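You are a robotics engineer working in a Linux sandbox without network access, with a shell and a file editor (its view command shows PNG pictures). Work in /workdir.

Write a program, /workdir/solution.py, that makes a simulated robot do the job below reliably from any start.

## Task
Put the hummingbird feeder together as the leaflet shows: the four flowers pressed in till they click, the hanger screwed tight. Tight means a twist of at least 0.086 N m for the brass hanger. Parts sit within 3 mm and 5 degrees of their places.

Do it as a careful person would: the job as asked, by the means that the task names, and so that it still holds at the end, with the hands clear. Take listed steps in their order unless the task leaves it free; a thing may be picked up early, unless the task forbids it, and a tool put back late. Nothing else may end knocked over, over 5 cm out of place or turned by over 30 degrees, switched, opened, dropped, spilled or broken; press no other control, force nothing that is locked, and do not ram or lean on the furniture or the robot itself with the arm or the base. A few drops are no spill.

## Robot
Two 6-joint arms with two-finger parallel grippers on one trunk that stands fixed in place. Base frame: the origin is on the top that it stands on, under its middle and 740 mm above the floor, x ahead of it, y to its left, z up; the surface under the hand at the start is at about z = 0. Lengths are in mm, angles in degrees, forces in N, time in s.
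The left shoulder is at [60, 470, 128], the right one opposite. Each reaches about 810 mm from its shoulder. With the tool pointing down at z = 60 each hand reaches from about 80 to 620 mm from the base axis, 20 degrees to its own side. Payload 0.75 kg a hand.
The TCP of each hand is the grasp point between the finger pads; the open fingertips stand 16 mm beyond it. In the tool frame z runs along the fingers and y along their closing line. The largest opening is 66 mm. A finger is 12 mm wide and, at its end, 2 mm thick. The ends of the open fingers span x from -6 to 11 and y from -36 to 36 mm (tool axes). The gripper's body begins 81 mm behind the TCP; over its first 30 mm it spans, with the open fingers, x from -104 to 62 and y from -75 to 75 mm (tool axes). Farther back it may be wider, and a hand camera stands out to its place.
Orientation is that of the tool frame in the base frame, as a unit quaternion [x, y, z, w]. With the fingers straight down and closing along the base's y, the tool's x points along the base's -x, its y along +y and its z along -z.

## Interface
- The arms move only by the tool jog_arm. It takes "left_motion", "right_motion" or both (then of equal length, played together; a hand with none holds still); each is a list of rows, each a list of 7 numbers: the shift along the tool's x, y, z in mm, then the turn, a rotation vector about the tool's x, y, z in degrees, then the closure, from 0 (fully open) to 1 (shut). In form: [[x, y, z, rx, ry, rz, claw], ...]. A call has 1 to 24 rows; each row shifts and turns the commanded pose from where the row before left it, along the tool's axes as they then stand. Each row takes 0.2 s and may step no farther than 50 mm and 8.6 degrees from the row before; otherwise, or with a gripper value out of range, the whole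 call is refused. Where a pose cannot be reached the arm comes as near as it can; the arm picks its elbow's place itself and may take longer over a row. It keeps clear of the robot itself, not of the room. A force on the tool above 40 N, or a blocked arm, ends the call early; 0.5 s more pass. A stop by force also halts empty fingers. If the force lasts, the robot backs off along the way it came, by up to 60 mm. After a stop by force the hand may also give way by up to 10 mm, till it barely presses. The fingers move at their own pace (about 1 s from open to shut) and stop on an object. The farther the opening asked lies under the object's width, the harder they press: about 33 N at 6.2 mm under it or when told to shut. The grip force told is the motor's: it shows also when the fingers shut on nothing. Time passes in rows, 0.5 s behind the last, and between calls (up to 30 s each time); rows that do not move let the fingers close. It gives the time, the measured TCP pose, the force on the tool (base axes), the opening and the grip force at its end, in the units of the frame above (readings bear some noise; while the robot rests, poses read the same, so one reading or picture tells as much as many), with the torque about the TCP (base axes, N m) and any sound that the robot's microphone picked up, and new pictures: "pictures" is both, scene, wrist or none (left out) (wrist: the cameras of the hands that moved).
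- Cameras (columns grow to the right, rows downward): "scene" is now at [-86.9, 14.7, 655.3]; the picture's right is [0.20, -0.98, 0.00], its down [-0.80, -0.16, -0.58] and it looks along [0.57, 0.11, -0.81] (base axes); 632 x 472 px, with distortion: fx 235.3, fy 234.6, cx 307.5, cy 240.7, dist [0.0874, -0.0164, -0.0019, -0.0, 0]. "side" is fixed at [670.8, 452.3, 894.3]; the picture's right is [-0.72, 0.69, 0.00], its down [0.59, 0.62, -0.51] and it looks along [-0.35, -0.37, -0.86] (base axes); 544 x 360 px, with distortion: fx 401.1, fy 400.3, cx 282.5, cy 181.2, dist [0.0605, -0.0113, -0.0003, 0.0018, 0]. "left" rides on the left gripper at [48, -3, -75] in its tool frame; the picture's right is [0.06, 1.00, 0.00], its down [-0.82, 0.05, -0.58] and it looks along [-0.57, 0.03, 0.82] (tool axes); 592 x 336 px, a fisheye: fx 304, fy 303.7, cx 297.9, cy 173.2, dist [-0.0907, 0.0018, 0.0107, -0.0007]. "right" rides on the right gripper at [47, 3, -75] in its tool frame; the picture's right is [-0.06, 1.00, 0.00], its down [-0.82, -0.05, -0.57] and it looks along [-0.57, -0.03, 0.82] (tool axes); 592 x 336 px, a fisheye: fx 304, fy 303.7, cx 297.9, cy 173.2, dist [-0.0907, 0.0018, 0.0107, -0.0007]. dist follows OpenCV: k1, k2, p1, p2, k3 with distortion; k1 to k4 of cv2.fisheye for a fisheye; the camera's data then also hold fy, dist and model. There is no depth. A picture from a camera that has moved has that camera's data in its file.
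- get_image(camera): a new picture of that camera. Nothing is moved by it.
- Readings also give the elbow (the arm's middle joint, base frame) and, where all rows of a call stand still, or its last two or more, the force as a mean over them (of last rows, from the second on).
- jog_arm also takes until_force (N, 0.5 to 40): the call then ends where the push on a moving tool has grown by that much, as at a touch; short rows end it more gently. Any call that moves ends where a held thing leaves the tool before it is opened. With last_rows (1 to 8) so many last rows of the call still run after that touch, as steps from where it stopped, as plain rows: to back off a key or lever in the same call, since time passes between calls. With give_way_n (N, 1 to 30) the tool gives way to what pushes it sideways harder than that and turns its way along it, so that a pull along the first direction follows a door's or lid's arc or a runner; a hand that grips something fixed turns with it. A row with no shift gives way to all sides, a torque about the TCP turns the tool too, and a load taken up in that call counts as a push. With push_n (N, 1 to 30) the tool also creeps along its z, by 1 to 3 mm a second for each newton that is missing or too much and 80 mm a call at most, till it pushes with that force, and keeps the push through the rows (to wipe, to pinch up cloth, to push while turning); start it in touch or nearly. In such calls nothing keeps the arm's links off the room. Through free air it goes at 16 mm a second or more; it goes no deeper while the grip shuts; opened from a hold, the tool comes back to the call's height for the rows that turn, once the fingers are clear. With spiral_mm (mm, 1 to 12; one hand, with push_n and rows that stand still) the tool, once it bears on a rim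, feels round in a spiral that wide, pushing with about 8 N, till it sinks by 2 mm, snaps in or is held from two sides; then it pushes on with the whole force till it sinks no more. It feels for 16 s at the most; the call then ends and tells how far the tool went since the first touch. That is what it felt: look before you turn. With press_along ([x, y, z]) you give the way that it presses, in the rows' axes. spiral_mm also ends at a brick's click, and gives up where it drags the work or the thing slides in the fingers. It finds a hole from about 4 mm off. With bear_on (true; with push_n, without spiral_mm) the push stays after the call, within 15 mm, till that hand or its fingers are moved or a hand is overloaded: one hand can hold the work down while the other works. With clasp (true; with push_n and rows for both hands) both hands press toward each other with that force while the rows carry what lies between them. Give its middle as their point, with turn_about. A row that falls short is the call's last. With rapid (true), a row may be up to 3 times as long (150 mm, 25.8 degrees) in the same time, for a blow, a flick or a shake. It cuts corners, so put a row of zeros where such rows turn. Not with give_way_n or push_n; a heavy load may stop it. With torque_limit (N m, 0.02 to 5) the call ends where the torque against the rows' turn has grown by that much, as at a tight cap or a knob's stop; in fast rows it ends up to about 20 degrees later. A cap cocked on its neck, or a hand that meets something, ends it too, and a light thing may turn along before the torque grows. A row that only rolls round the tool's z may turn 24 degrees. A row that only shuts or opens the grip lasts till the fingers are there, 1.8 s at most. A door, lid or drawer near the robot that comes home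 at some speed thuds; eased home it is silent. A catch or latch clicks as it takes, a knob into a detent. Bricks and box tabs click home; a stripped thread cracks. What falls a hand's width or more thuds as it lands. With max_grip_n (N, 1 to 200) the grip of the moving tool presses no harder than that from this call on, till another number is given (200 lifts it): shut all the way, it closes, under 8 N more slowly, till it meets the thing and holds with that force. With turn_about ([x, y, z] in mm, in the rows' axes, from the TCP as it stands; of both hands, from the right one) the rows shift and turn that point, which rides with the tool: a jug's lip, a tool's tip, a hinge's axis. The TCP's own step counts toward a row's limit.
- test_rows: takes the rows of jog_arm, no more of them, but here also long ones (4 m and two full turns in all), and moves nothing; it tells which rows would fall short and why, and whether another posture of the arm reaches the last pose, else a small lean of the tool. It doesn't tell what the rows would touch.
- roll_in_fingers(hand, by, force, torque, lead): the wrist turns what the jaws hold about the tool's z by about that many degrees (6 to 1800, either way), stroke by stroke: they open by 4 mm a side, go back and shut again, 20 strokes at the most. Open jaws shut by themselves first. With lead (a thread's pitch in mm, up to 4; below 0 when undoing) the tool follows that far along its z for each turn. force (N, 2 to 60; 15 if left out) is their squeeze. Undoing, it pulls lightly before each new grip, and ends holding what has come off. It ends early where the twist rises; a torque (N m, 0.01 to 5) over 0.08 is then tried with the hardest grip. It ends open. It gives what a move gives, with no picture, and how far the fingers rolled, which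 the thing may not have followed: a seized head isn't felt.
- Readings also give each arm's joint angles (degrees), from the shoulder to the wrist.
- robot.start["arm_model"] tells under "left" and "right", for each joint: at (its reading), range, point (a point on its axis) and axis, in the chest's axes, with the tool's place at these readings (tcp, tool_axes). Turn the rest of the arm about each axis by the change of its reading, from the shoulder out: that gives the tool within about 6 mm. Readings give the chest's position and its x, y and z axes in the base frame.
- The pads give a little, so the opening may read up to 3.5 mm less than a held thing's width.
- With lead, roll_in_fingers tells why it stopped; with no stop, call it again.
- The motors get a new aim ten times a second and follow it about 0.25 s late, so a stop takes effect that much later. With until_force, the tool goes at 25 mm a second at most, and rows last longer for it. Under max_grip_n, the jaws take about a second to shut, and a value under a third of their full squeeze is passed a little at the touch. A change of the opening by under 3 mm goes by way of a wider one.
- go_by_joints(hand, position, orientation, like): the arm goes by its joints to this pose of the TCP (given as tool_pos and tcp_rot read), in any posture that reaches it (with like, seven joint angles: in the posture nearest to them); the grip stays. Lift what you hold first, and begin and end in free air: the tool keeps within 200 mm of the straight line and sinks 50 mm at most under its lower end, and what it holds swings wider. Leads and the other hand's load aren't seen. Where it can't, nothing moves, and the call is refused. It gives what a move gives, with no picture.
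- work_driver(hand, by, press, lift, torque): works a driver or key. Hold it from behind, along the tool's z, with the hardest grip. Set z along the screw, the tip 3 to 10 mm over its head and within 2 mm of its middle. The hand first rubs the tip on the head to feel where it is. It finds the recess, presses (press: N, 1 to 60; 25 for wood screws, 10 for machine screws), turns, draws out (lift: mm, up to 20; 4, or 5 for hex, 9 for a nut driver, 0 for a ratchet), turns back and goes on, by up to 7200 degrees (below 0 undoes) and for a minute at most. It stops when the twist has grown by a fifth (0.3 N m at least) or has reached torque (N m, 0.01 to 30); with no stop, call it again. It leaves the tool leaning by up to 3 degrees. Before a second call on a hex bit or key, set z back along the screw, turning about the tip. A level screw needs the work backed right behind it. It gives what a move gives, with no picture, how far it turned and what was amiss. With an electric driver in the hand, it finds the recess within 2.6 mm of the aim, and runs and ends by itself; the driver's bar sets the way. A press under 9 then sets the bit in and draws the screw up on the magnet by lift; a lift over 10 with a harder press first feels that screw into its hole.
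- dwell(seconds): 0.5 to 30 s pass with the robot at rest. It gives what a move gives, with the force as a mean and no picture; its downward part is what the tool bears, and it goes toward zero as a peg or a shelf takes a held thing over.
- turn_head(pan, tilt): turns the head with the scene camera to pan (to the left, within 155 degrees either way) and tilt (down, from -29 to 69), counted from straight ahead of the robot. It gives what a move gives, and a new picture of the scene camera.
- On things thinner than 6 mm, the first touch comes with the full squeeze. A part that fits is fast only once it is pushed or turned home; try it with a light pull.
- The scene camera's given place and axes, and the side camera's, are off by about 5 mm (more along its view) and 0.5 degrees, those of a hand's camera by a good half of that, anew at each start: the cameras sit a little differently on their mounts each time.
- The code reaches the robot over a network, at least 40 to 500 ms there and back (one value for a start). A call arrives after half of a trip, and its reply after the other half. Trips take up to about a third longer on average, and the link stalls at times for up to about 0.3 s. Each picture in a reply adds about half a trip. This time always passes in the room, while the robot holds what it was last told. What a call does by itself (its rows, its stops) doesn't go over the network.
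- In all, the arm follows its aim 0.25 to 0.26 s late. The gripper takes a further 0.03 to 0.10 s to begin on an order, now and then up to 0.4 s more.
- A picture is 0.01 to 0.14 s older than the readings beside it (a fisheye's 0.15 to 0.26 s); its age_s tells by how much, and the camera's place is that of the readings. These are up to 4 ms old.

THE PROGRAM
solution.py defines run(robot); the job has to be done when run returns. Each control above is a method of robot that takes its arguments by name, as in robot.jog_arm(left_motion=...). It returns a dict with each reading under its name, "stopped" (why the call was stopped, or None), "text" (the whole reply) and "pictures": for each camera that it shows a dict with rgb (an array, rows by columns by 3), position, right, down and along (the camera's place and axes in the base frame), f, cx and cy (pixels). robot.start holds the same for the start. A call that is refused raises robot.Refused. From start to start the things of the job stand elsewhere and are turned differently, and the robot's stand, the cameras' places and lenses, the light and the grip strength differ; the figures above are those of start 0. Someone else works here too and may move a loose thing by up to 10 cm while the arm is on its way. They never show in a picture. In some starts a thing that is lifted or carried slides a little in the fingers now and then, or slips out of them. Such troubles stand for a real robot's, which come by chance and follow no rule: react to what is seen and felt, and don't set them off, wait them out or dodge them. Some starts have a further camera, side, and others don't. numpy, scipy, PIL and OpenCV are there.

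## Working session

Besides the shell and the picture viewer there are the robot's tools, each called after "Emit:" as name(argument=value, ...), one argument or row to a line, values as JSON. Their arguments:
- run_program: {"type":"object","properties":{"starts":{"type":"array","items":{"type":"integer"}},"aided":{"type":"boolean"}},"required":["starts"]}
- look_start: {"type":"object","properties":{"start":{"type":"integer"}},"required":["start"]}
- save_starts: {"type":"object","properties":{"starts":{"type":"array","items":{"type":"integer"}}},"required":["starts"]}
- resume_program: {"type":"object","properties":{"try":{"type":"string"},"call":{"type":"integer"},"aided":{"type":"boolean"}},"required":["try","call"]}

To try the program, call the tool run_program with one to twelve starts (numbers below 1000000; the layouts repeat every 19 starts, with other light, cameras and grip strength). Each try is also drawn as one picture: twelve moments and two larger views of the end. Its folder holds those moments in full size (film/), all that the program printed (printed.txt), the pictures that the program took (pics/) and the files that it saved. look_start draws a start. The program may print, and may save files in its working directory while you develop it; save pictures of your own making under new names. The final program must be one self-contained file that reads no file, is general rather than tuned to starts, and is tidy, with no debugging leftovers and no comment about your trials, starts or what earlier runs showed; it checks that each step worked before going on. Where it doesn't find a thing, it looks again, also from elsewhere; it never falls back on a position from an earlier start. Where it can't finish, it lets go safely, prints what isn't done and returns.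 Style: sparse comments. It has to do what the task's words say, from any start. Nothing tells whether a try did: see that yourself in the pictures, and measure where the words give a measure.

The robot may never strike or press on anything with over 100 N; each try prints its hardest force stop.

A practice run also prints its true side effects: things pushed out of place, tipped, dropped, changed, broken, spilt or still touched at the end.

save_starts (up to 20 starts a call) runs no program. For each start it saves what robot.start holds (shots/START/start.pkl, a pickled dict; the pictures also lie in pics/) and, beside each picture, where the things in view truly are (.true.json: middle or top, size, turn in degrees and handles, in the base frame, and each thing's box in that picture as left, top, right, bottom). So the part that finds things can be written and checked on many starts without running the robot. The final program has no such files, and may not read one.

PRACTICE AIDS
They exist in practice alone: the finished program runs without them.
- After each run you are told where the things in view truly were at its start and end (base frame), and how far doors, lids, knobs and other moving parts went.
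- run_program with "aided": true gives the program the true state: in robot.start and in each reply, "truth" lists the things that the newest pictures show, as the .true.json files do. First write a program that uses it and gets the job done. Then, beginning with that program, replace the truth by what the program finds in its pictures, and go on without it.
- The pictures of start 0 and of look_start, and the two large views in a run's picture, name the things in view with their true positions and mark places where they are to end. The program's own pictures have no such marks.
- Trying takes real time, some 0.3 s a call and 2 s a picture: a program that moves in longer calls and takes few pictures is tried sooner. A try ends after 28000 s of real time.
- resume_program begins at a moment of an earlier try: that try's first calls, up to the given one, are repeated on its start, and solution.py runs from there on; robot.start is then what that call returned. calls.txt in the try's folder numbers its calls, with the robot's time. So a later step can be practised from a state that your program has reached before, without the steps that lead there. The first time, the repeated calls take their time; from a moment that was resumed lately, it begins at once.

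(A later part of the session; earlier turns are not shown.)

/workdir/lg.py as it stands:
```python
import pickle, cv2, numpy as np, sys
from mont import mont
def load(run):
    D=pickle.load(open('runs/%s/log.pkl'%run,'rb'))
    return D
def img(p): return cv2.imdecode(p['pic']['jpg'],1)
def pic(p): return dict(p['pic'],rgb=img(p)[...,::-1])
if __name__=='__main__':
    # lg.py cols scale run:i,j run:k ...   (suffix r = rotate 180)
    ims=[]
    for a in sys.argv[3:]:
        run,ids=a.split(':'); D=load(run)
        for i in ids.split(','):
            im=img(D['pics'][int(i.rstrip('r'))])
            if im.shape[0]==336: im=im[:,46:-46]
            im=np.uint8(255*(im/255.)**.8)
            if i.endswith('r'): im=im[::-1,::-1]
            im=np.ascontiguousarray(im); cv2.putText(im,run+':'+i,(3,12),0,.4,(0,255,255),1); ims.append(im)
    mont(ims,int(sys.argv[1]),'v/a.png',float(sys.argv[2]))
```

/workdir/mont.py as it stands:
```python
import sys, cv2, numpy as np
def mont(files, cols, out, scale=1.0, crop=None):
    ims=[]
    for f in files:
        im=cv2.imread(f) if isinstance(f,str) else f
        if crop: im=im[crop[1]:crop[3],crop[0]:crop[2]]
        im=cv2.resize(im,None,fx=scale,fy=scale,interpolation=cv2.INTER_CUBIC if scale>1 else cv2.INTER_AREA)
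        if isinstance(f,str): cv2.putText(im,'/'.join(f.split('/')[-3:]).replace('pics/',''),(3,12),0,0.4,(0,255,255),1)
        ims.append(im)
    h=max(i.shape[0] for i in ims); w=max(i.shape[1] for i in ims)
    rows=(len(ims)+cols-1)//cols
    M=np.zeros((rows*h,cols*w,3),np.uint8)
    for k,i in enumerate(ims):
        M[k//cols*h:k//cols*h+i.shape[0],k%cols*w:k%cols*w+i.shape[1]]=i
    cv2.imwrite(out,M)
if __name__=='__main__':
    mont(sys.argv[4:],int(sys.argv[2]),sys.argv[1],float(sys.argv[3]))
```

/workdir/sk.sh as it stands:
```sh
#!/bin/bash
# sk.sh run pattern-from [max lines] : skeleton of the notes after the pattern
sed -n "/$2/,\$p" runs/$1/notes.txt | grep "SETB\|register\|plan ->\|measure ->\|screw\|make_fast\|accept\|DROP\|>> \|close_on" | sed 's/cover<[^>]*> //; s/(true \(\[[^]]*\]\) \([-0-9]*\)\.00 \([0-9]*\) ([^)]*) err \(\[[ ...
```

```bash
cd /workdir; sed -n 960,1130p runs/016_start122/notes.txt | grep -v " tw \|line ->\|open ->" | cut -c1-250; sed -n 1082,1087p runs/016_start122/notes.txt | cut -c1-400; cat show.py
```

```text
[585 849s p227]   screw right hanger<244.9 -10.8 74.1 y90 t0.7>
[586 854s p227]    travel -> left <299.9 470.0 228.1 y180 t180.0> err [-2.3 -1.7  0.9 -0.2 -0.2 -0.1] [ -0.3 -23.  112.7   0.7  91.3  -0.5]
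[586 854s p227]    stroke right hanger<244.9 -10.8 74.1 y90 t0.7>
[593 865s p227]    press -> right 2 <242.5 -10.3 137.4 y100 t179.2> F [-1.1 -1.  -1.8] 
[598 873s p227]    close_on right hanger<239.8 -9.8 70.3 y-80 t0.0>
[599 875s p227]    stroke right hanger<239.8 -9.8 70.3 y-80 t0.0>
[606 886s p227]    press -> right 2 <242.0 -12.1 133.2 y100 t179.4> F [-1.4 -3.6  0.4] 
[609 891s p227]    close_on right hanger<241.1 -10.3 70.3 y100 t0.0>
[610 893s p227]    stroke right hanger<241.1 -10.3 70.3 y100 t0.0>
[617 904s p227]    press -> right 2 <241.2 -10.4 131.2 y100 t179.1> F [3.2 5.2 5.1] 
[620 909s p227]    close_on right hanger<239.2 -9.9 70.3 y-79 t0.0>
[621 911s p227]    stroke right hanger<239.2 -9.9 70.3 y-79 t0.0>
[628 922s p227]    press -> right 2 <240.5 -11.0 131.2 y100 t179.5> F [3.5 6.7 5.4] 
[632 928s p227]    close_on right hanger<239.1 -10.9 70.3 y100 t0.0>
[633 930s p227]    stroke right hanger<239.1 -10.9 70.3 y100 t0.0>
[640 941s p227]    press -> right 2 <238.5 -9.7 130.4 y101 t179.4> F [2.1 5.3 3. ] 
[644 948s p227]    close_on right hanger<237.3 -11.2 70.3 y-79 t0.0>
[645 949s p227]    stroke right hanger<237.3 -11.2 70.3 y-79 t0.0>
[652 960s p227]    press -> right 2 <238.8 -12.3 132.0 y101 t179.6> F [3.4 6.8 5.4] 
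[654 964s p227]    close_on right hanger<237.1 -12.5 70.3 y101 t0.0>
[655 966s p227]    stroke right hanger<237.1 -12.5 70.3 y101 t0.0>
[662 977s p227]    press -> right 2 <234.1 -13.3 130.4 y101 t179.7> F [-1.1 -4.3 -0.4] 
[665 982s p227]    close_on right hanger<235.1 -13.6 70.3 y-79 t0.0>
[666 984s p227]    stroke right hanger<235.1 -13.6 70.3 y-79 t0.0>
[673 995s p227]    press -> right 2 <234.8 -13.5 131.0 y101 t179.2> F [4.3 5.6 2.3] 
[677 1001s p227]    close_on right hanger<233.7 -14.0 70.3 y101 t0.0>
[678 1003s p227]    stroke right hanger<233.7 -14.0 70.3 y101 t0.0>
[683 1008s p227]    let_go right
[684 1010s p227]     press -> right 2 <231.7 -17.0 128.3 y-132 t178.6> F [-1.3 -2.8 -0.3] 
[687 1018s p227]    travel -> left <130.6 134.2 164.0 y124 t140.0> err [-2.1 -0.7  0.5  0.1 -0.1 -0.5] [-90.8 -20.2 132.2  36.4  40.3 -57.1]
[687 1018s p227]    accept right hanger<230.8 -17.4 70.3 y48 t0.0> 2.50
[689 1018s p229]      locate -> p228 cover fit<221.3 -5.0 19.8 y163 t0.5> 0.84/297
[689 1018s p229]      locate -> p228 hanger fit<209.2 -18.5 70.5 y50 t0.0> 0.40/18
[689 1018s p229]      locate -> p229 cover fit<224.8 -6.6 21.4 y164 t0.2> 0.86/259
[689 1018s p229]      locate -> p229 hanger fit<220.3 -9.0 71.9 y156 t0.0> 0.23/23
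[689 1018s p229]     measure -> hanger<213.8 -18.3 68.5 y48 t0.0> cover<224.4 -5.9 19.6 y156 t0.0> rel <4.7 15.6 48.9 y-109 t0.0> (true [224.  -5. 111.] 55.00 0 (70.00 153.00) err [-10.2 -13.3  -2. ]) (true [224.  -5.  34.] -114.00 0 (20.00 48.00) er
[689 1018s p229]     SETBACK the hanger does not sit right
[689 1018s p229] recover left
[689 1018s p229] recover right
[689 1018s p229] advance hanger
[689 1018s p229]  survey hanger
[690 1023s p229]   travel -> left <299.9 470.0 228.1 y180 t180.0> err [-4.1  0.5 -1.4  0.1  0.1 -0.1] [  0.  -23.2 113.3   0.9  91.2  -0.2]
[691 1027s p229]   travel -> right <299.9 -470.0 228.1 y180 t180.0> err [ 3.4 -4.   7.   0.1  0.1  0.1] [  0.6 -21.6 110.9  -2.9  88.6   0.6]
[692 1028s p230]  plan -> 0 (grip66 0) <224.4 -5.9 70.3 y0 t0.0> <224.4 -5.9 132.3 y165 t180.0> True
[692 1028s p230]  reach_for left hanger<213.8 -18.3 68.5 y48 t0.0> grip66 <213.8 -18.3 130.5 y48 t180.0>
[693 1033s p230]   travel -> left <213.8 -18.3 190.5 y48 t180.0> err [ 0.7  0.3 -3.2 -0.2  0.2  0.1] [-72.3  33.3  48.9   0.6  98.9  59.6]
[694 1033s p231]   locate -> p231 hanger fit<225.1 -7.6 72.3 y74 t0.0> 0.45/19
[694 1033s p231]   forget hanger<213.8 -18.3 68.5 y48 t0.0>
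[694 1033s p231]   SETBACK the hanger is not where it was
[694 1033s p231] recover left
[694 1033s p231]  let_go left
[696 1036s p231] recover right
[696 1036s p231] advance hanger
[696 1036s p231]  survey hanger
[697 1040s p231]   travel -> left <299.9 470.0 228.1 y180 t180.0> err [ 2.1  0.5 -1.5  0.2  0.2  0.2] [ -0.1 -22.  112.3   1.   91.   -0.5]
[698 1042s p232]   inspect [213.8 -18.3  15. ] (flower hanger)
[699 1046s p232]    travel -> right <193.2 -94.1 145.6 y-109 t170.0> err [-3.6  3.1  4.9  0.5 -0.  -0. ] [ 72.6   3.  102.4  -2.8  61.9   1.5]
[700 1046s p233]    recognise -> [216.  18.  12.] None
[700 1046s p233]   inspect [ 365.6 -237.6   30. ] (flower hanger)
[701 1050s p233]    travel -> right <306.2 -289.0 160.6 y-143 t170.0> err [ 0.9 -2.2  3.4 -0.2 -0.   0.2] [ 37.4 -14.9 119.3  -2.8  63.4   0. ]
[702 1050s p234]   inspect [ 367.2 -127.6   30. ] (flower hanger)
[703 1052s p234]    travel -> right <318.5 -189.3 160.6 y-132 t170.0> err [-3.3  0.2 -2.4 -0.1  0.1 -0.1] [ 49.3  -0.8 105.5  -2.9  63.2   1.4]
[704 1052s p235]   inspect [300.   0.  15.] (flower hanger)
[705 1056s p235]    travel -> left <264.0 76.5 150.2 y117 t170.0> err [ 1.9 -3.2  0.6  0.1 -0.1 -0.2] [-62.6  11.8  90.2   0.9  69.3   0.2]
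[706 1056s p236]    recognise -> [219. -18.  12.] None
[706 1056s p236]    recognise -> [201. -27.  12.] None
[706 1056s p236]    recognise -> [240. -21.  12.] None
[706 1056s p236]   inspect [150.   0.  15.] (flower hanger)
[707 1065s p236]    travel -> left <184.1 89.8 142.3 y71 t165.0> err [ 3.4  0.1  0.7 -0.3  0.   0.3] [-66.4   2.9 104.4 -10.8  63.1  46.7]
[708 1065s p237]   inspect [ 300. -150.   15.] (flower hanger)
[709 1066s p237]    travel -> right <256.9 -215.7 145.6 y-127 t170.0> err [-1.4 -1.2 -3.8 -0.2 -0.  -0.2] [ 53.9 -10.9 119.8  -3.   58.9   1.1]
[710 1066s p238]   inspect [300. 150.  15.] (flower hanger)
[711 1069s p238]    travel -> left <251.5 219.3 150.2 y127 t170.0> err [ 2.3 -2.1  1.3 -0.1 -0.2 -0.2] [-52.5 -11.9 118.5   0.7  64.4   0.5]
[712 1069s p239]   inspect [450.   0.  15.] (flower hanger)
[713 1072s p239]    travel -> left <398.1 66.8 150.2 y130 t170.0> err [-2.  -1.6  1.7  0.  -0.2  0.2] [-50.4  27.7  65.7   1.1  77.8  -0.6]
[714 1072s p240]   inspect [ 150. -150.   15.] (flower hanger)
[715 1074s p240]    travel -> right <133.5 -226.8 145.6 y-106 t170.0> err [-0.8  0.2  2.3  0.1  0.2  0.2] [ 74.6 -24.2 130.3  -2.5  61.6   0.1]
[687 1018s p227]    accept right hanger<230.8 -17.4 70.3 y48 t0.0> 2.50
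[689 1018s p229]      locate -> p228 cover fit<221.3 -5.0 19.8 y163 t0.5> 0.84/297
[689 1018s p229]      locate -> p228 hanger fit<209.2 -18.5 70.5 y50 t0.0> 0.40/18
[689 1018s p229]      locate -> p229 cover fit<224.8 -6.6 21.4 y164 t0.2> 0.86/259
[689 1018s p229]      locate -> p229 hanger fit<220.3 -9.0 71.9 y156 t0.0> 0.23/23
[689 1018s p229]     measure -> hanger<213.8 -18.3 68.5 y48 t0.0> cover<224.4 -5.9 19.6 y156 t0.0> rel <4.7 15.6 48.9 y-109 t0.0> (true [224.  -5. 111.] 55.00 0 (70.00 153.00) err [-10.2 -13.3  -2. ]) (true [224.  -5.  34.] -114.00 0 (20.00 48.00) err [ 0.4 -0.9 -0. ])
# dev: show.py <dir> <pic numbers or a-b> : logged pictures with their fits
from dev import *
d=sys.argv[1]; L=pickle.load(open(d+'/log.pkl','rb')); ims=[]; zoom='z' in sys.argv
for a in sys.argv[2:]:
    if a=='z': continue
    for n in (range(int(a.split('-')[0]),int(a.split('-')[1])+1) if '-' in a else [int(a)]):
        e=L['pics'][n]; v=View(pic(e)); im=np.uint8(255*(v.rgb[...,::-1]/255)**.8); im=cv2.resize(im,None,fx=2,fy=2,interpolation=cv2.INTER_CUBIC)
        for name,P,V,share,count in e['fits']:
            v.pose=Pose(**V); P=Pose(**P); S=KINDS[name].shape
            if zoom: z=draw(v,S,P,330); cv2.putText(z,'%d %s %.2f/%d'%(n,name,share,count),(3,14),0,.5,(255,255,255),1); ims.append(z); continue
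            X,D,off=match_edges(v,S,P,2)
            for p,o in zip(v.project(P(X)),off): cv2.circle(im,tuple(np.int32((p*2+.5)*16)),18,(0,255,0) if abs(o)<1 else (255,0,255),-1,cv2.LINE_AA,4)
        if not zoom:
            im=cv2.resize(im,(660,int(660*im.shape[0]/im.shape[1])),interpolation=cv2.INTER_AREA); cv2.putText(im,'%d %s'%(n,e['h']),(3,16),0,.6,(255,255,255),2); ims.append(im)
H=max(i.shape[0] for i in ims); ims=[np.pad(i,((0,H-i.shape[0]),(0,0),(0,0))) for i in ims]; c=min(len(ims),6 if zoom else 3 if len(ims)>4 else 2); ims+=[ims[0]*0]*(-len(ims)%c)
cv2.imwrite('v/s.png',np.vstack([np.hstack(ims[i:i+c]) for i in range(0,len(ims),c)]))
```

```bash
cd /workdir; ./sk.sh 016_start126 "DROP hanger" 20 200; ./sk.sh 016_start120 "DROP hanger" 14 200; grep -n "find_board ->" runs/016_start126/notes.txt; cat dev.py | head -40; cat mk.sh
```

```text
[344 531s p127] DROP hanger 29.57
[346 533s p127] SETBACK dropped
[353 547s p129] register -> hanger<153.9 -42.5 7.6 y50 t82.5> T[183. -67. 16.] y49 t81 E[ 2.4 -0.3 -3.2]
[353 547s p129] SETBACK no way to handle the hanger
[355 555s p130] SETBACK no way to handle the hanger
[356 557s p131] SETBACK no way to handle the hanger
[357 559s p132] SETBACK no way to handle the hanger
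[358 562s p133] SETBACK no way to handle the hanger
[359 564s p134] SETBACK no way to handle the hanger
[360 566s p135] SETBACK no way to handle the hanger
[461 837s p172] DROP hanger 57.81
[463 840s p172] SETBACK dropped
[470 855s p174] register -> hanger<266.9 -101.6 11.2 y131 t95.9> T[296. -78. 7.] y131 t96 E[1.5 2.7 0.1]
[470 855s p174] SETBACK no way to handle the hanger
[472 863s p175] SETBACK no way to handle the hanger
[473 866s p176] SETBACK no way to handle the hanger
[474 869s p177] SETBACK no way to handle the hanger
[475 871s p178] plan -> 0 (grip34 70) <169.7 240.0 11.2 y90 t96.0> <211.9 240.0 16.9 y180 t154.0> False
[484 888s p181] close_on left hanger<266.4 -102.3 13.2 y131 t96.3>
[487 891s p182] plan -> 0 (grip34 65) <244.9 260.1 11.2 y-60 t96.0> <207.6 238.6 16.2 y30 t149.0> False
[499 922s p185] register -> hanger<244.0 263.0 11.8 y-60 t96.0> T[205. 238. 7.] y-60 t96 E[4.2 4.7 0.6]
[499 922s p185] plan -> 0 (grip35 -45) <250.0 260.0 0.0 y90 t0.0> <260.6 262.8 41.0 y-165 t135.0> False
[505 933s p188] close_on left hanger<243.7 261.3 11.8 y-60 t96.0>
[508 937s p189] plan -> 0 (grip35 -45) <370.0 180.0 0.0 y90 t0.0> <377.8 187.8 41.0 y-135 t135.0> False
8:[7 10s p2]    find_board -> board <190.7 -189.7 0.0 y88 t0.0>
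import glob,pickle,json,sys,time
exec(compile(''.join(open(f).read() for f in sorted(glob.glob('/workdir/src/[a-z]_*.py'))),'/workdir/v/all.py','exec'))
open('/workdir/v/all.py','w').write(''.join(open(f).read() for f in sorted(glob.glob('/workdir/src/[a-z]_*.py'))))
np.set_printoptions(precision=2,suppress=True,linewidth=200)
from lg import load,img,pic
from mont import mont
KINDS={k.name.split()[-1]:k for k in (BASIN,)+STEPS}
KINDS['feeder']=copy.copy(COVER); KINDS['feeder'].shape=COVER_ON_BASIN
def ev(a,b): return a.error_to(b)*[1,1,1,57.3,57.3,57.3]
def draw(v,shape,pose,size=300,box=None):
    X,D,off=(np.concatenate(x) for x in zip(*[match_edges(v,q,pose,2) for q in (shape,shape.inset) if q]))
    uv=v.project(pose(shape.points)); lo=np.maximum(uv.min(0)-8,0); hi=np.minimum(uv.max(0)+8,v.rgb.shape[1::-1]); c=(lo+hi)/2; w=max(20,(hi-lo).max())
    if box: c,w=np.array(box[:2]),box[2]
    s=size/w; M=np.array([[s,0,size/2-s*c[0]],[0,s,size/2-s*c[1]]])
    im=cv2.warpAffine(np.uint8(255*(np.clip(v.rgb[...,::-1],0,255)/255)**.8),M,(size,size),flags=cv2.INTER_CUBIC)
    for p,o in zip(v.project(pose(X)),off):
        cv2.circle(im,tuple(np.int32((M@np.r_[p,1])*16)),14,(0,255,0) if abs(o)<1 else (255,0,255),-1,cv2.LINE_AA,4)
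    return im
def read_pose(r,h): return Pose(r[h+'_tool_pos'],Rotation.from_quat(r[h+'_tcp_rot']).as_matrix())
def logged_view(L,n):
    """view with the pose from the readings, the hand's pose, fingers masked"""
    e=L['pics'][n]; h=e['h']; ch=L.setdefault('ch'+h,None) or Chain(L['start']['arm_model'][h],np.array(L['start']['chest position'])); L['ch'+h]=ch
    v=View(pic(e)); hand=ch.pose(ch.joints(read_pose(e['r'],h))+e['bias'][h]); v.pose=hand*Pose(**e['mount'][h])
    return v.without([(fingers(e['r'][h+'_grip_width']),hand)]),hand
def truth_of(e,name,near=None):
    t=[t for t in e['truth'] or [] if t['name'].endswith(name)]
    return min(t,key=lambda t:0 if near is None else norm(np.array(t['centre'])-near)) if t else None
#!/bin/bash
# mk.sh slip shoves starts... : two mock processes, output in v/mock_a.txt, v/mock_b.txt
export OMP_NUM_THREADS=1 OPENBLAS_NUM_THREADS=1; s=$1; h=$2; shift 2; a=(); b=(); i=0
for n in "$@"; do if (( i++ % 2 )); then b+=($n); else a+=($n); fi; done
python3 -u mock.py $s $h ${a[@]} > v/mock_a.txt 2>&1 &
sleep 1; python3 -u mock.py $s $h ${b[@]} > v/mock_b.txt 2>&1; wait
```

```bash
cd /workdir; python3 show.py runs/016_start126 128 129; cp v/s.png v/s1.png; python3 show.py runs/016_start120 173 174; python3 -c "
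import cv2,numpy as np
a=cv2.imread('v/s1.png');b=cv2.imread('v/s.png');cv2.imwrite('v/s.png',np.vstack([a,b]))"; cat mock.py | head -90
```

```text
# dev: crude kinematic stand-in for the robot, to shake out the job's logic
from dev import *
import os
COL={BASIN:(190,50,50),COVER:(170,35,35),FLOWER:(215,180,50),CUP:(30,100,50),HANGER:(160,130,55)}
class Mock:
    class Refused(Exception): pass
    def __init__(s,n,slip=0,shove=0):
        s.rng=np.random.default_rng(n); st=pickle.load(open('shots/%d/start.pkl'%(n%19),'rb')); s.st=st; s.slip,s.shove=slip,shove
        T=json.load(open(glob.glob('shots/%d/pics/*scene.true.json'%(n%19))[0]))['things']; s.things=[]; s.leaf=Pose([690,200,0],turn(UP,-90)); s.clock=0; s.calls=s.npics=0
        for t in T:
            nm=t['name'].split()[-1]; c=np.array(t['centre'])*LEVEL
            if nm=='board': s.board=upright(c,t['yaw'])
            elif nm=='leaflet': s.leaf=upright(c,t['yaw'])
            elif nm in KINDS:
                k=KINDS[nm]; tilt=min(k.tilts,key=lambda x:abs(x-t['tilt'])); s.things.append(Thing(k,k.resting(c+(16 if t['foot_top_z'][0]>10 else 0)*UP,tilt,t['yaw']-(79 if 0<tilt<90 else 90))))
        s.basin=[t for t in s.things if t.kind is BASIN][0]; s.on=[s.basin]; s.turned=0
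        s.A={}
        for h in ('left','right'):
            a=Arm.__new__(Arm); a.side=h; a.heard=''; a.chain=Chain(st['arm_model'][h],np.array(st['chest position'])); a.read(st)
            a.mount=a.chain.pose(a.q).inv()*View(st['pictures'][h]).pose; a.bias=s.rng.normal(size=6)*BIAS_SPREAD*.8; a.aim=a.q+a.chain.sag(a.q)*1.1; a.cmd=a.chain.pose(a.aim); a.play=np.zeros(6); a.held=None; a.opening=66; a.twist=0; a.force=0
            a.cam=a.mount.moved(np.r_[s.rng.normal(size=3)*1.5,s.rng.normal(size=3)*.003]); s.A[h]=a
        s.room=Room(list(s.A.values())); s.room.board=s.board; s.room.loose=s.things
        L=s.leaf.inv()(lattice(XS,YS,0)); s.room.tall=np.float32(norm(excess(abs(L[:,:2]),np.array([210,96])))).reshape(len(XS),len(YS))+8
        s.start=dict(s.reply(),arm_model=st['arm_model'],pictures={h:s.picture(h) for h in s.A}); s.start['chest position']=st['chest position']; s.bad=set()
    def reply(s,stopped=None,text='',heard=None):
        r=dict(stopped=stopped,text=text,clock=s.clock,heard=heard); s.calls+=1
        for h,a in s.A.items():
            P=a.chain.pose(a.q); r.update({h+'_tool_pos':P.p.round(1),h+'_tcp_rot':Rotation.from_matrix(P.R).as_quat().round(3),h+'_joint angles':np.insert(a.q,2,0).round(1),h+'_grip_width':a.width,h+'_torque':np.array([0,0,a.twist+s.rng.normal()*.03]),h+'_wrist_force':np.array([0,0,a.force])})
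        return r
    def picture(s,h):
        s.npics+=1; p=dict(s.st['pictures'][h]); v=View(p)
        if h=='scene':
            R=turn(EY,55)@np.array([[0,0,1],[-1,0,0],[0,-1,0.]]); told=Pose([-87,0,655],R); v.pose=told.moved(np.array([3,-4,3,.005,-.004,.003]))
        else: a=s.A[h]; told=(a.chain.pose(a.q)*a.mount).shifted([1.2,-1,.6]); v.pose=a.pose*a.cam
        H,W=v.hidden.shape; im=np.zeros((H*2,W*2,3),np.uint8); im[:]=(140,155,175); items=[]
        def px(X): return np.int32(np.clip(v.project(X)*2+.5,-4000,4000)*8)
        def poly(X,c):
            if (v.pose.inv()(X)[:,2]>5).all(): cv2.fillConvexPoly(im,cv2.convexHull(px(X)),c,8,3)
        if h=='scene':
            for i in range(14):
                for j in range(9): poly(s.leaf([[-210+30*(i+u),-96+10*(j+w),30*(j+w)] for u in (0,1) for w in (0,1)]),[(230,230,220),(170,40,40),(215,180,50)][(i+2*j)%3])
        poly(s.board(BOARD.points),(190,140,95))
        def key(t): return (t not in s.on[:2] and not (t.kind in (BASIN,COVER) and t.pose.p[2]<5), t.kind is not BASIN, t.pose.p[2]>40, -norm(t.pose.p-v.pose.p))
        def shape(S,P,c):
            for hull in S.hulls: poly(P(hull),(45,70,45) if S.shows_top_only(P.inv()(v.pose.p)) else c)
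            for hull in S.top or []: poly(P(hull),c)
            for line,r in S.tubes:
                X=P(line); side=unit(np.cross(np.gradient(X,axis=0),X-v.pose.p))*r
                for k in range(0,len(X)-1,3): k2=min(k+3,len(X)-1); poly(np.array([X[k]+side[k],X[k]-side[k],X[k2]+side[k2],X[k2]-side[k2]]),c)
            if (P.inv()(v.pose.p))[2]>25:
                for x,y,z,r,o in S.rims: poly(P(circle(r,z)+[x,y,0]),c if o>0 else tuple(int(u*.55) for u in c))
        for t in sorted(s.things,key=key):
            S=t.kind.shape; shape(S,t.pose,COL[t.kind])
            if S.drum: poly(t.pose(lathe((73,0),(73,30))),(215,220,230))
            if t is s.on[-1 if len(s.on)<2 else 1]: poly(s.basin.pose(BASIN.shape.inset.points),COL[HANGER])
        for a in s.A.values(): shape(fingers(a.width),a.pose,(25,25,28))
        im=cv2.GaussianBlur(cv2.resize(im,(W,H),interpolation=cv2.INTER_AREA),(0,0),.6)+s.rng.normal(size=(H,W,1))
        p.update(rgb=np.uint8(np.clip(im,0,255)),position=told.p,right=told.R[:,0].round(4),down=told.R[:,1].round(4),along=told.R[:,2].round(4)); s.lastpic=p['rgb']; return p
    def get_image(s,camera): s.clock+=.4; return dict(pictures={camera:s.picture(camera)})
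    def turn_head(s,pan,tilt): s.clock+=1; return dict(s.reply(),pictures={'scene':s.picture('scene')})
    def go_by_joints(s,hand,position,orientation,like):
        a=s.A[hand]; a.cmd=Pose(position,Rotation.from_quat(orientation).as_matrix()); s.step(a,a.chain.joints(a.cmd)); s.clock+=2; return s.reply()
    def put(s,t,P):
        D=P*t.pose.inv()
        for u in (s.on[1:] if t is s.basin else []): u.pose=D*u.pose
        t.pose=P
    def mouth(s,t):
        k=t.kind
        if k is BASIN or (k is FLOWER and len(s.on)<2): return None,0
        pts=s.on[1].pose(PORTS) if k is FLOWER else s.basin.pose.p[None]; d=norm((pts-t.pose.p)*LEVEL); return pts[np.argmin(d)]*LEVEL,d.min()
    def step(s,a,aim):
        a.play=np.clip(a.play+aim-a.aim,-a.chain.band(aim)*1.15,a.chain.band(aim)*1.15); moved=abs(aim-a.aim)>1e-3; a.aim=aim
        a.q=aim-a.play-a.chain.sag(aim)*1.1; a.force=0; t=a.held; heard=None; a.wob=getattr(a,'wob',np.zeros(6))
        if moved.any(): a.wob=np.where(moved,s.rng.normal(size=6)*.04,a.wob); a.wob[4]=s.rng.normal()*.15
        a.q=a.q+a.wob
        if t:
            old=t.pose; s.put(t,a.pose*a.in_hand); m,d=s.mouth(t); k=t.kind; shift=np.zeros(3); inside=t in s.on[1:] or (m is not None and norm((old.p-m)*LEVEL)<3 and old.p[2]<k.mouth-.3)
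            low=t.pose(k.shape.points)[:,2].min(); floor=t.pose.p[2]-low
            if m is not None and (d<14 or inside):
                if inside or d<(2.4 if k is FLOWER else 1.0):
                    floor=k.seat if k is not HANGER else max(70.3,74.3-s.turned/400)
                    if t.pose.p[2]<k.mouth-.3: shift=(m-t.pose.p)*LEVEL
                else: floor=k.mouth
            shift[2]=max(-9*(t in s.on[1:] and k in (HANGER,FLOWER)),floor-t.pose.p[2]); ax=[0,1,2] if shift[:2].any() and shift[2] else [0,1] if shift[:2].any() else [2]
            if shift.any():
                Jp=a.chain.jacobian(a.q+a.bias,t.pose.p)[ax]; F=np.zeros(3); F[ax]=np.linalg.solve(Jp/STIFFNESS@Jp.T,shift[ax]); a.force=F[2]
                a.q=a.q+F[ax]@Jp/STIFFNESS; s.put(t,a.pose*a.in_hand)
            if k is FLOWER and inside and a.force>6 and t not in s.on: s.on.append(t); heard='snap'
            if k is HANGER and inside:
                s.turned=max(0,s.turned-wrap(t.pose.yaw-old.yaw)); a.twist=.08+np.clip((s.turned-1600)*.0085,0,.25)
```

View /workdir/v/s.png

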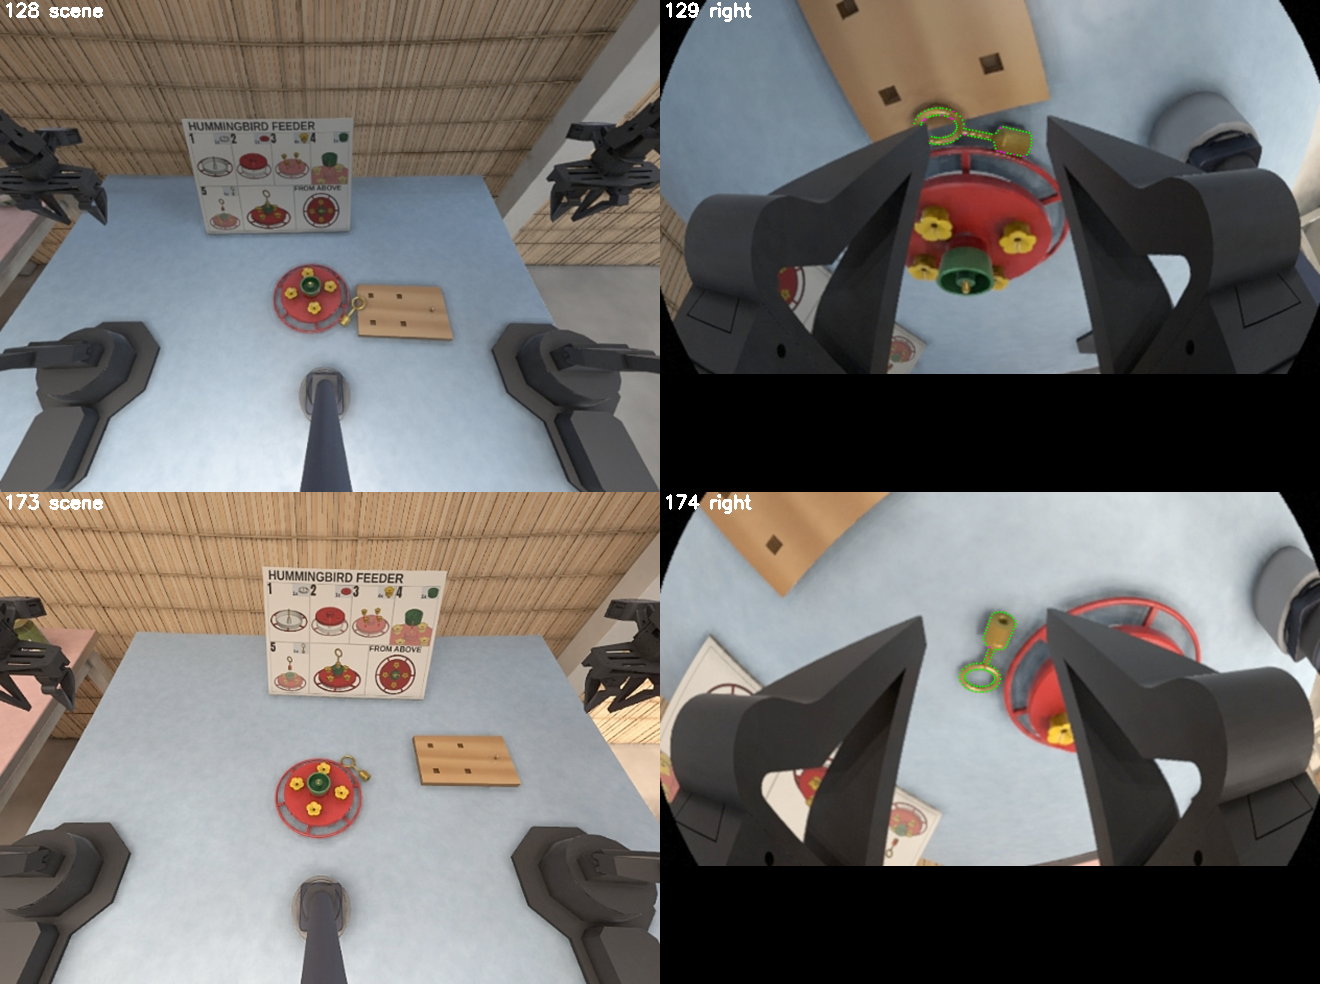

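```bash
cd /workdir; sed -n "/DROP ant/,\$p" runs/016_start123/notes.txt | grep "SETB\|register\|plan ->\|>> \|reach_for\|travel -> left\|line ->" | cut -c1-330 | head -24; python3 show.py runs/016_start123 $(sed -n "/DROP ant/,\$p" runs/016_start123/notes.txt | grep -m1 register | sed 's/.*p\([0-9]*\)\].*/\1/' | awk '{print $1-1"-"$1+2}')
```

```text
[336 503s p128]  SETBACK dropped
[339 509s p128]   line -> right <208.9 -43.2 172.3 y-105 t178.8> err [-0.3 -0.6  0.2 -0.2 -0.1  0. ] F [-1.  -0.3 -3.6]
[342 518s p129]    travel -> left <81.8 151.4 126.9 y74 t160.0> err [ 0.3 -1.2 -1.7  0.1  0.2  0.1] [-80.3 -14.6 128.5 -13.4  46.3  27.6]
[343 518s p130]    register -> cup<52.4 60.3 22.7 y-150 t82.1> (true [49. 66. 22.] 167.00 82 (-6.00 51.00) err [-2.3  3.6  2.2])
[343 518s p130]  plan -> 1 (grip63 0) <220.0 0.0 0.0 y0 t0.0> <222.1 2.1 71.0 y-135 t180.0> True
[343 518s p130]  reach_for right basin<201.1 -91.6 0.0 y61 t0.0> grip63 <203.2 -89.4 71.0 y-134 t180.0>
[344 523s p130]   travel -> left <300.0 470.0 228.1 y180 t180.0> err [-0.6  0.6  0.4 -0.1  0.   0. ] [  0.6 -22.9 113.   -2.1  87.6  -3.8]
[347 529s p131]   line -> right <201.8 -88.4 93.2 y-134 t180.0> err [ 2.   0.4  1.   0.2 -0.1 -0.1] F [0.7 0.9 2.2]
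[349 531s p132]   line -> right <202.0 -88.0 71.2 y-134 t180.0> err [ 1.3  0.2  0.5  0.2 -0.1 -0.1] F [0.9 0.5 3.1]
[351 532s p133]   line -> right <202.0 -88.0 71.2 y-134 t180.0> err [ 0.3 -1.1 -2.4 -0.5  0.2 -0.1] F [-0.7 -2.8  1.3]
[352 534s p133]   line -> right <202.0 -88.0 71.2 y-134 t180.0> err [-0.3 -0.9 -0.4 -0.2  0.1 -0.3] F [ 3.1  4.5 -0.9]
[354 536s p133]   line -> right <201.5 -88.1 91.1 y-134 t179.8> err [-0.4  0.3 -2.2 -0.2  0.1  0.1] F [ 0.8  0.7 -5.7]
[355 536s p134]  plan -> 1 (grip63 0) <220.0 0.0 0.0 y0 t0.0> <220.8 2.9 71.0 y-105 t180.0> True
[358 540s p135]   line -> right <221.0 2.7 77.2 y-105 t179.5> err [ 0.4  0.5  0.2 -0.   0.1  0.2] F [1.1 0.8 0.4]
[359 542s p135]   line -> right <221.0 2.7 69.2 y-105 t179.5> err [-0.7  0.7  1.8  0.2  0.1  0.2] F [1.8 2.9 5.2]
[362 547s p135]    line -> right <220.3 2.5 116.3 y-105 t179.4> err [ 0.2  1.6  1.9  0.3 -0.   0.3] F [-0.8 -0.3 -3.3]
[366 556s p137]    register -> basin<220.6 -0.7 0.0 y90 t0.0> (true [224.  -2.  39.] -150.00 0 (0.00 78.00) err [-3.4  1.3 -0.1]) [-0.4  0.3 -0.5  2.   2.5  4.1] [ 0.9 -0.1 -0.3  0.1 -0.7  2. ]
[366 556s p137]  plan -> 0 (grip15 -25) <220.6 -0.7 48.3 y0 t0.0> <226.9 1.0 70.2 y-165 t155.0> True
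[366 556s p137]  reach_for left cup<52.4 60.3 22.7 y-150 t82.1> grip15 <41.6 78.0 32.1 y121 t122.9>
[369 568s p137]   travel -> left <15.4 121.0 64.8 y121 t122.9> err [ 0.7 -0.5 -0.9  0.2  0.2  0. ] [-122.     3.5  143.2   88.5   46.1 -142.9]
[371 570s p138]   line -> left <30.3 93.5 43.1 y121 t122.9> err [-0.8  0.4  0.3  0.1  0.  -0.2] F [0.3 3.4 2.5]
[373 571s p139]    >> left hand out of reach, approached as far as the arm can: row 3 (row 3: the arm would meet the robot's body; short by 8.0 mm and 0.0 degrees)
[373 571s p139]    SETBACK the left arm stopped: out of reach
[375 574s p139]   line -> left <16.5 115.5 60.4 y121 t123.0> err [ 2.6 -2.2 -0.7 -0.1 -0.1  0.7] F [-0.3 -4.4 -3.8]
```

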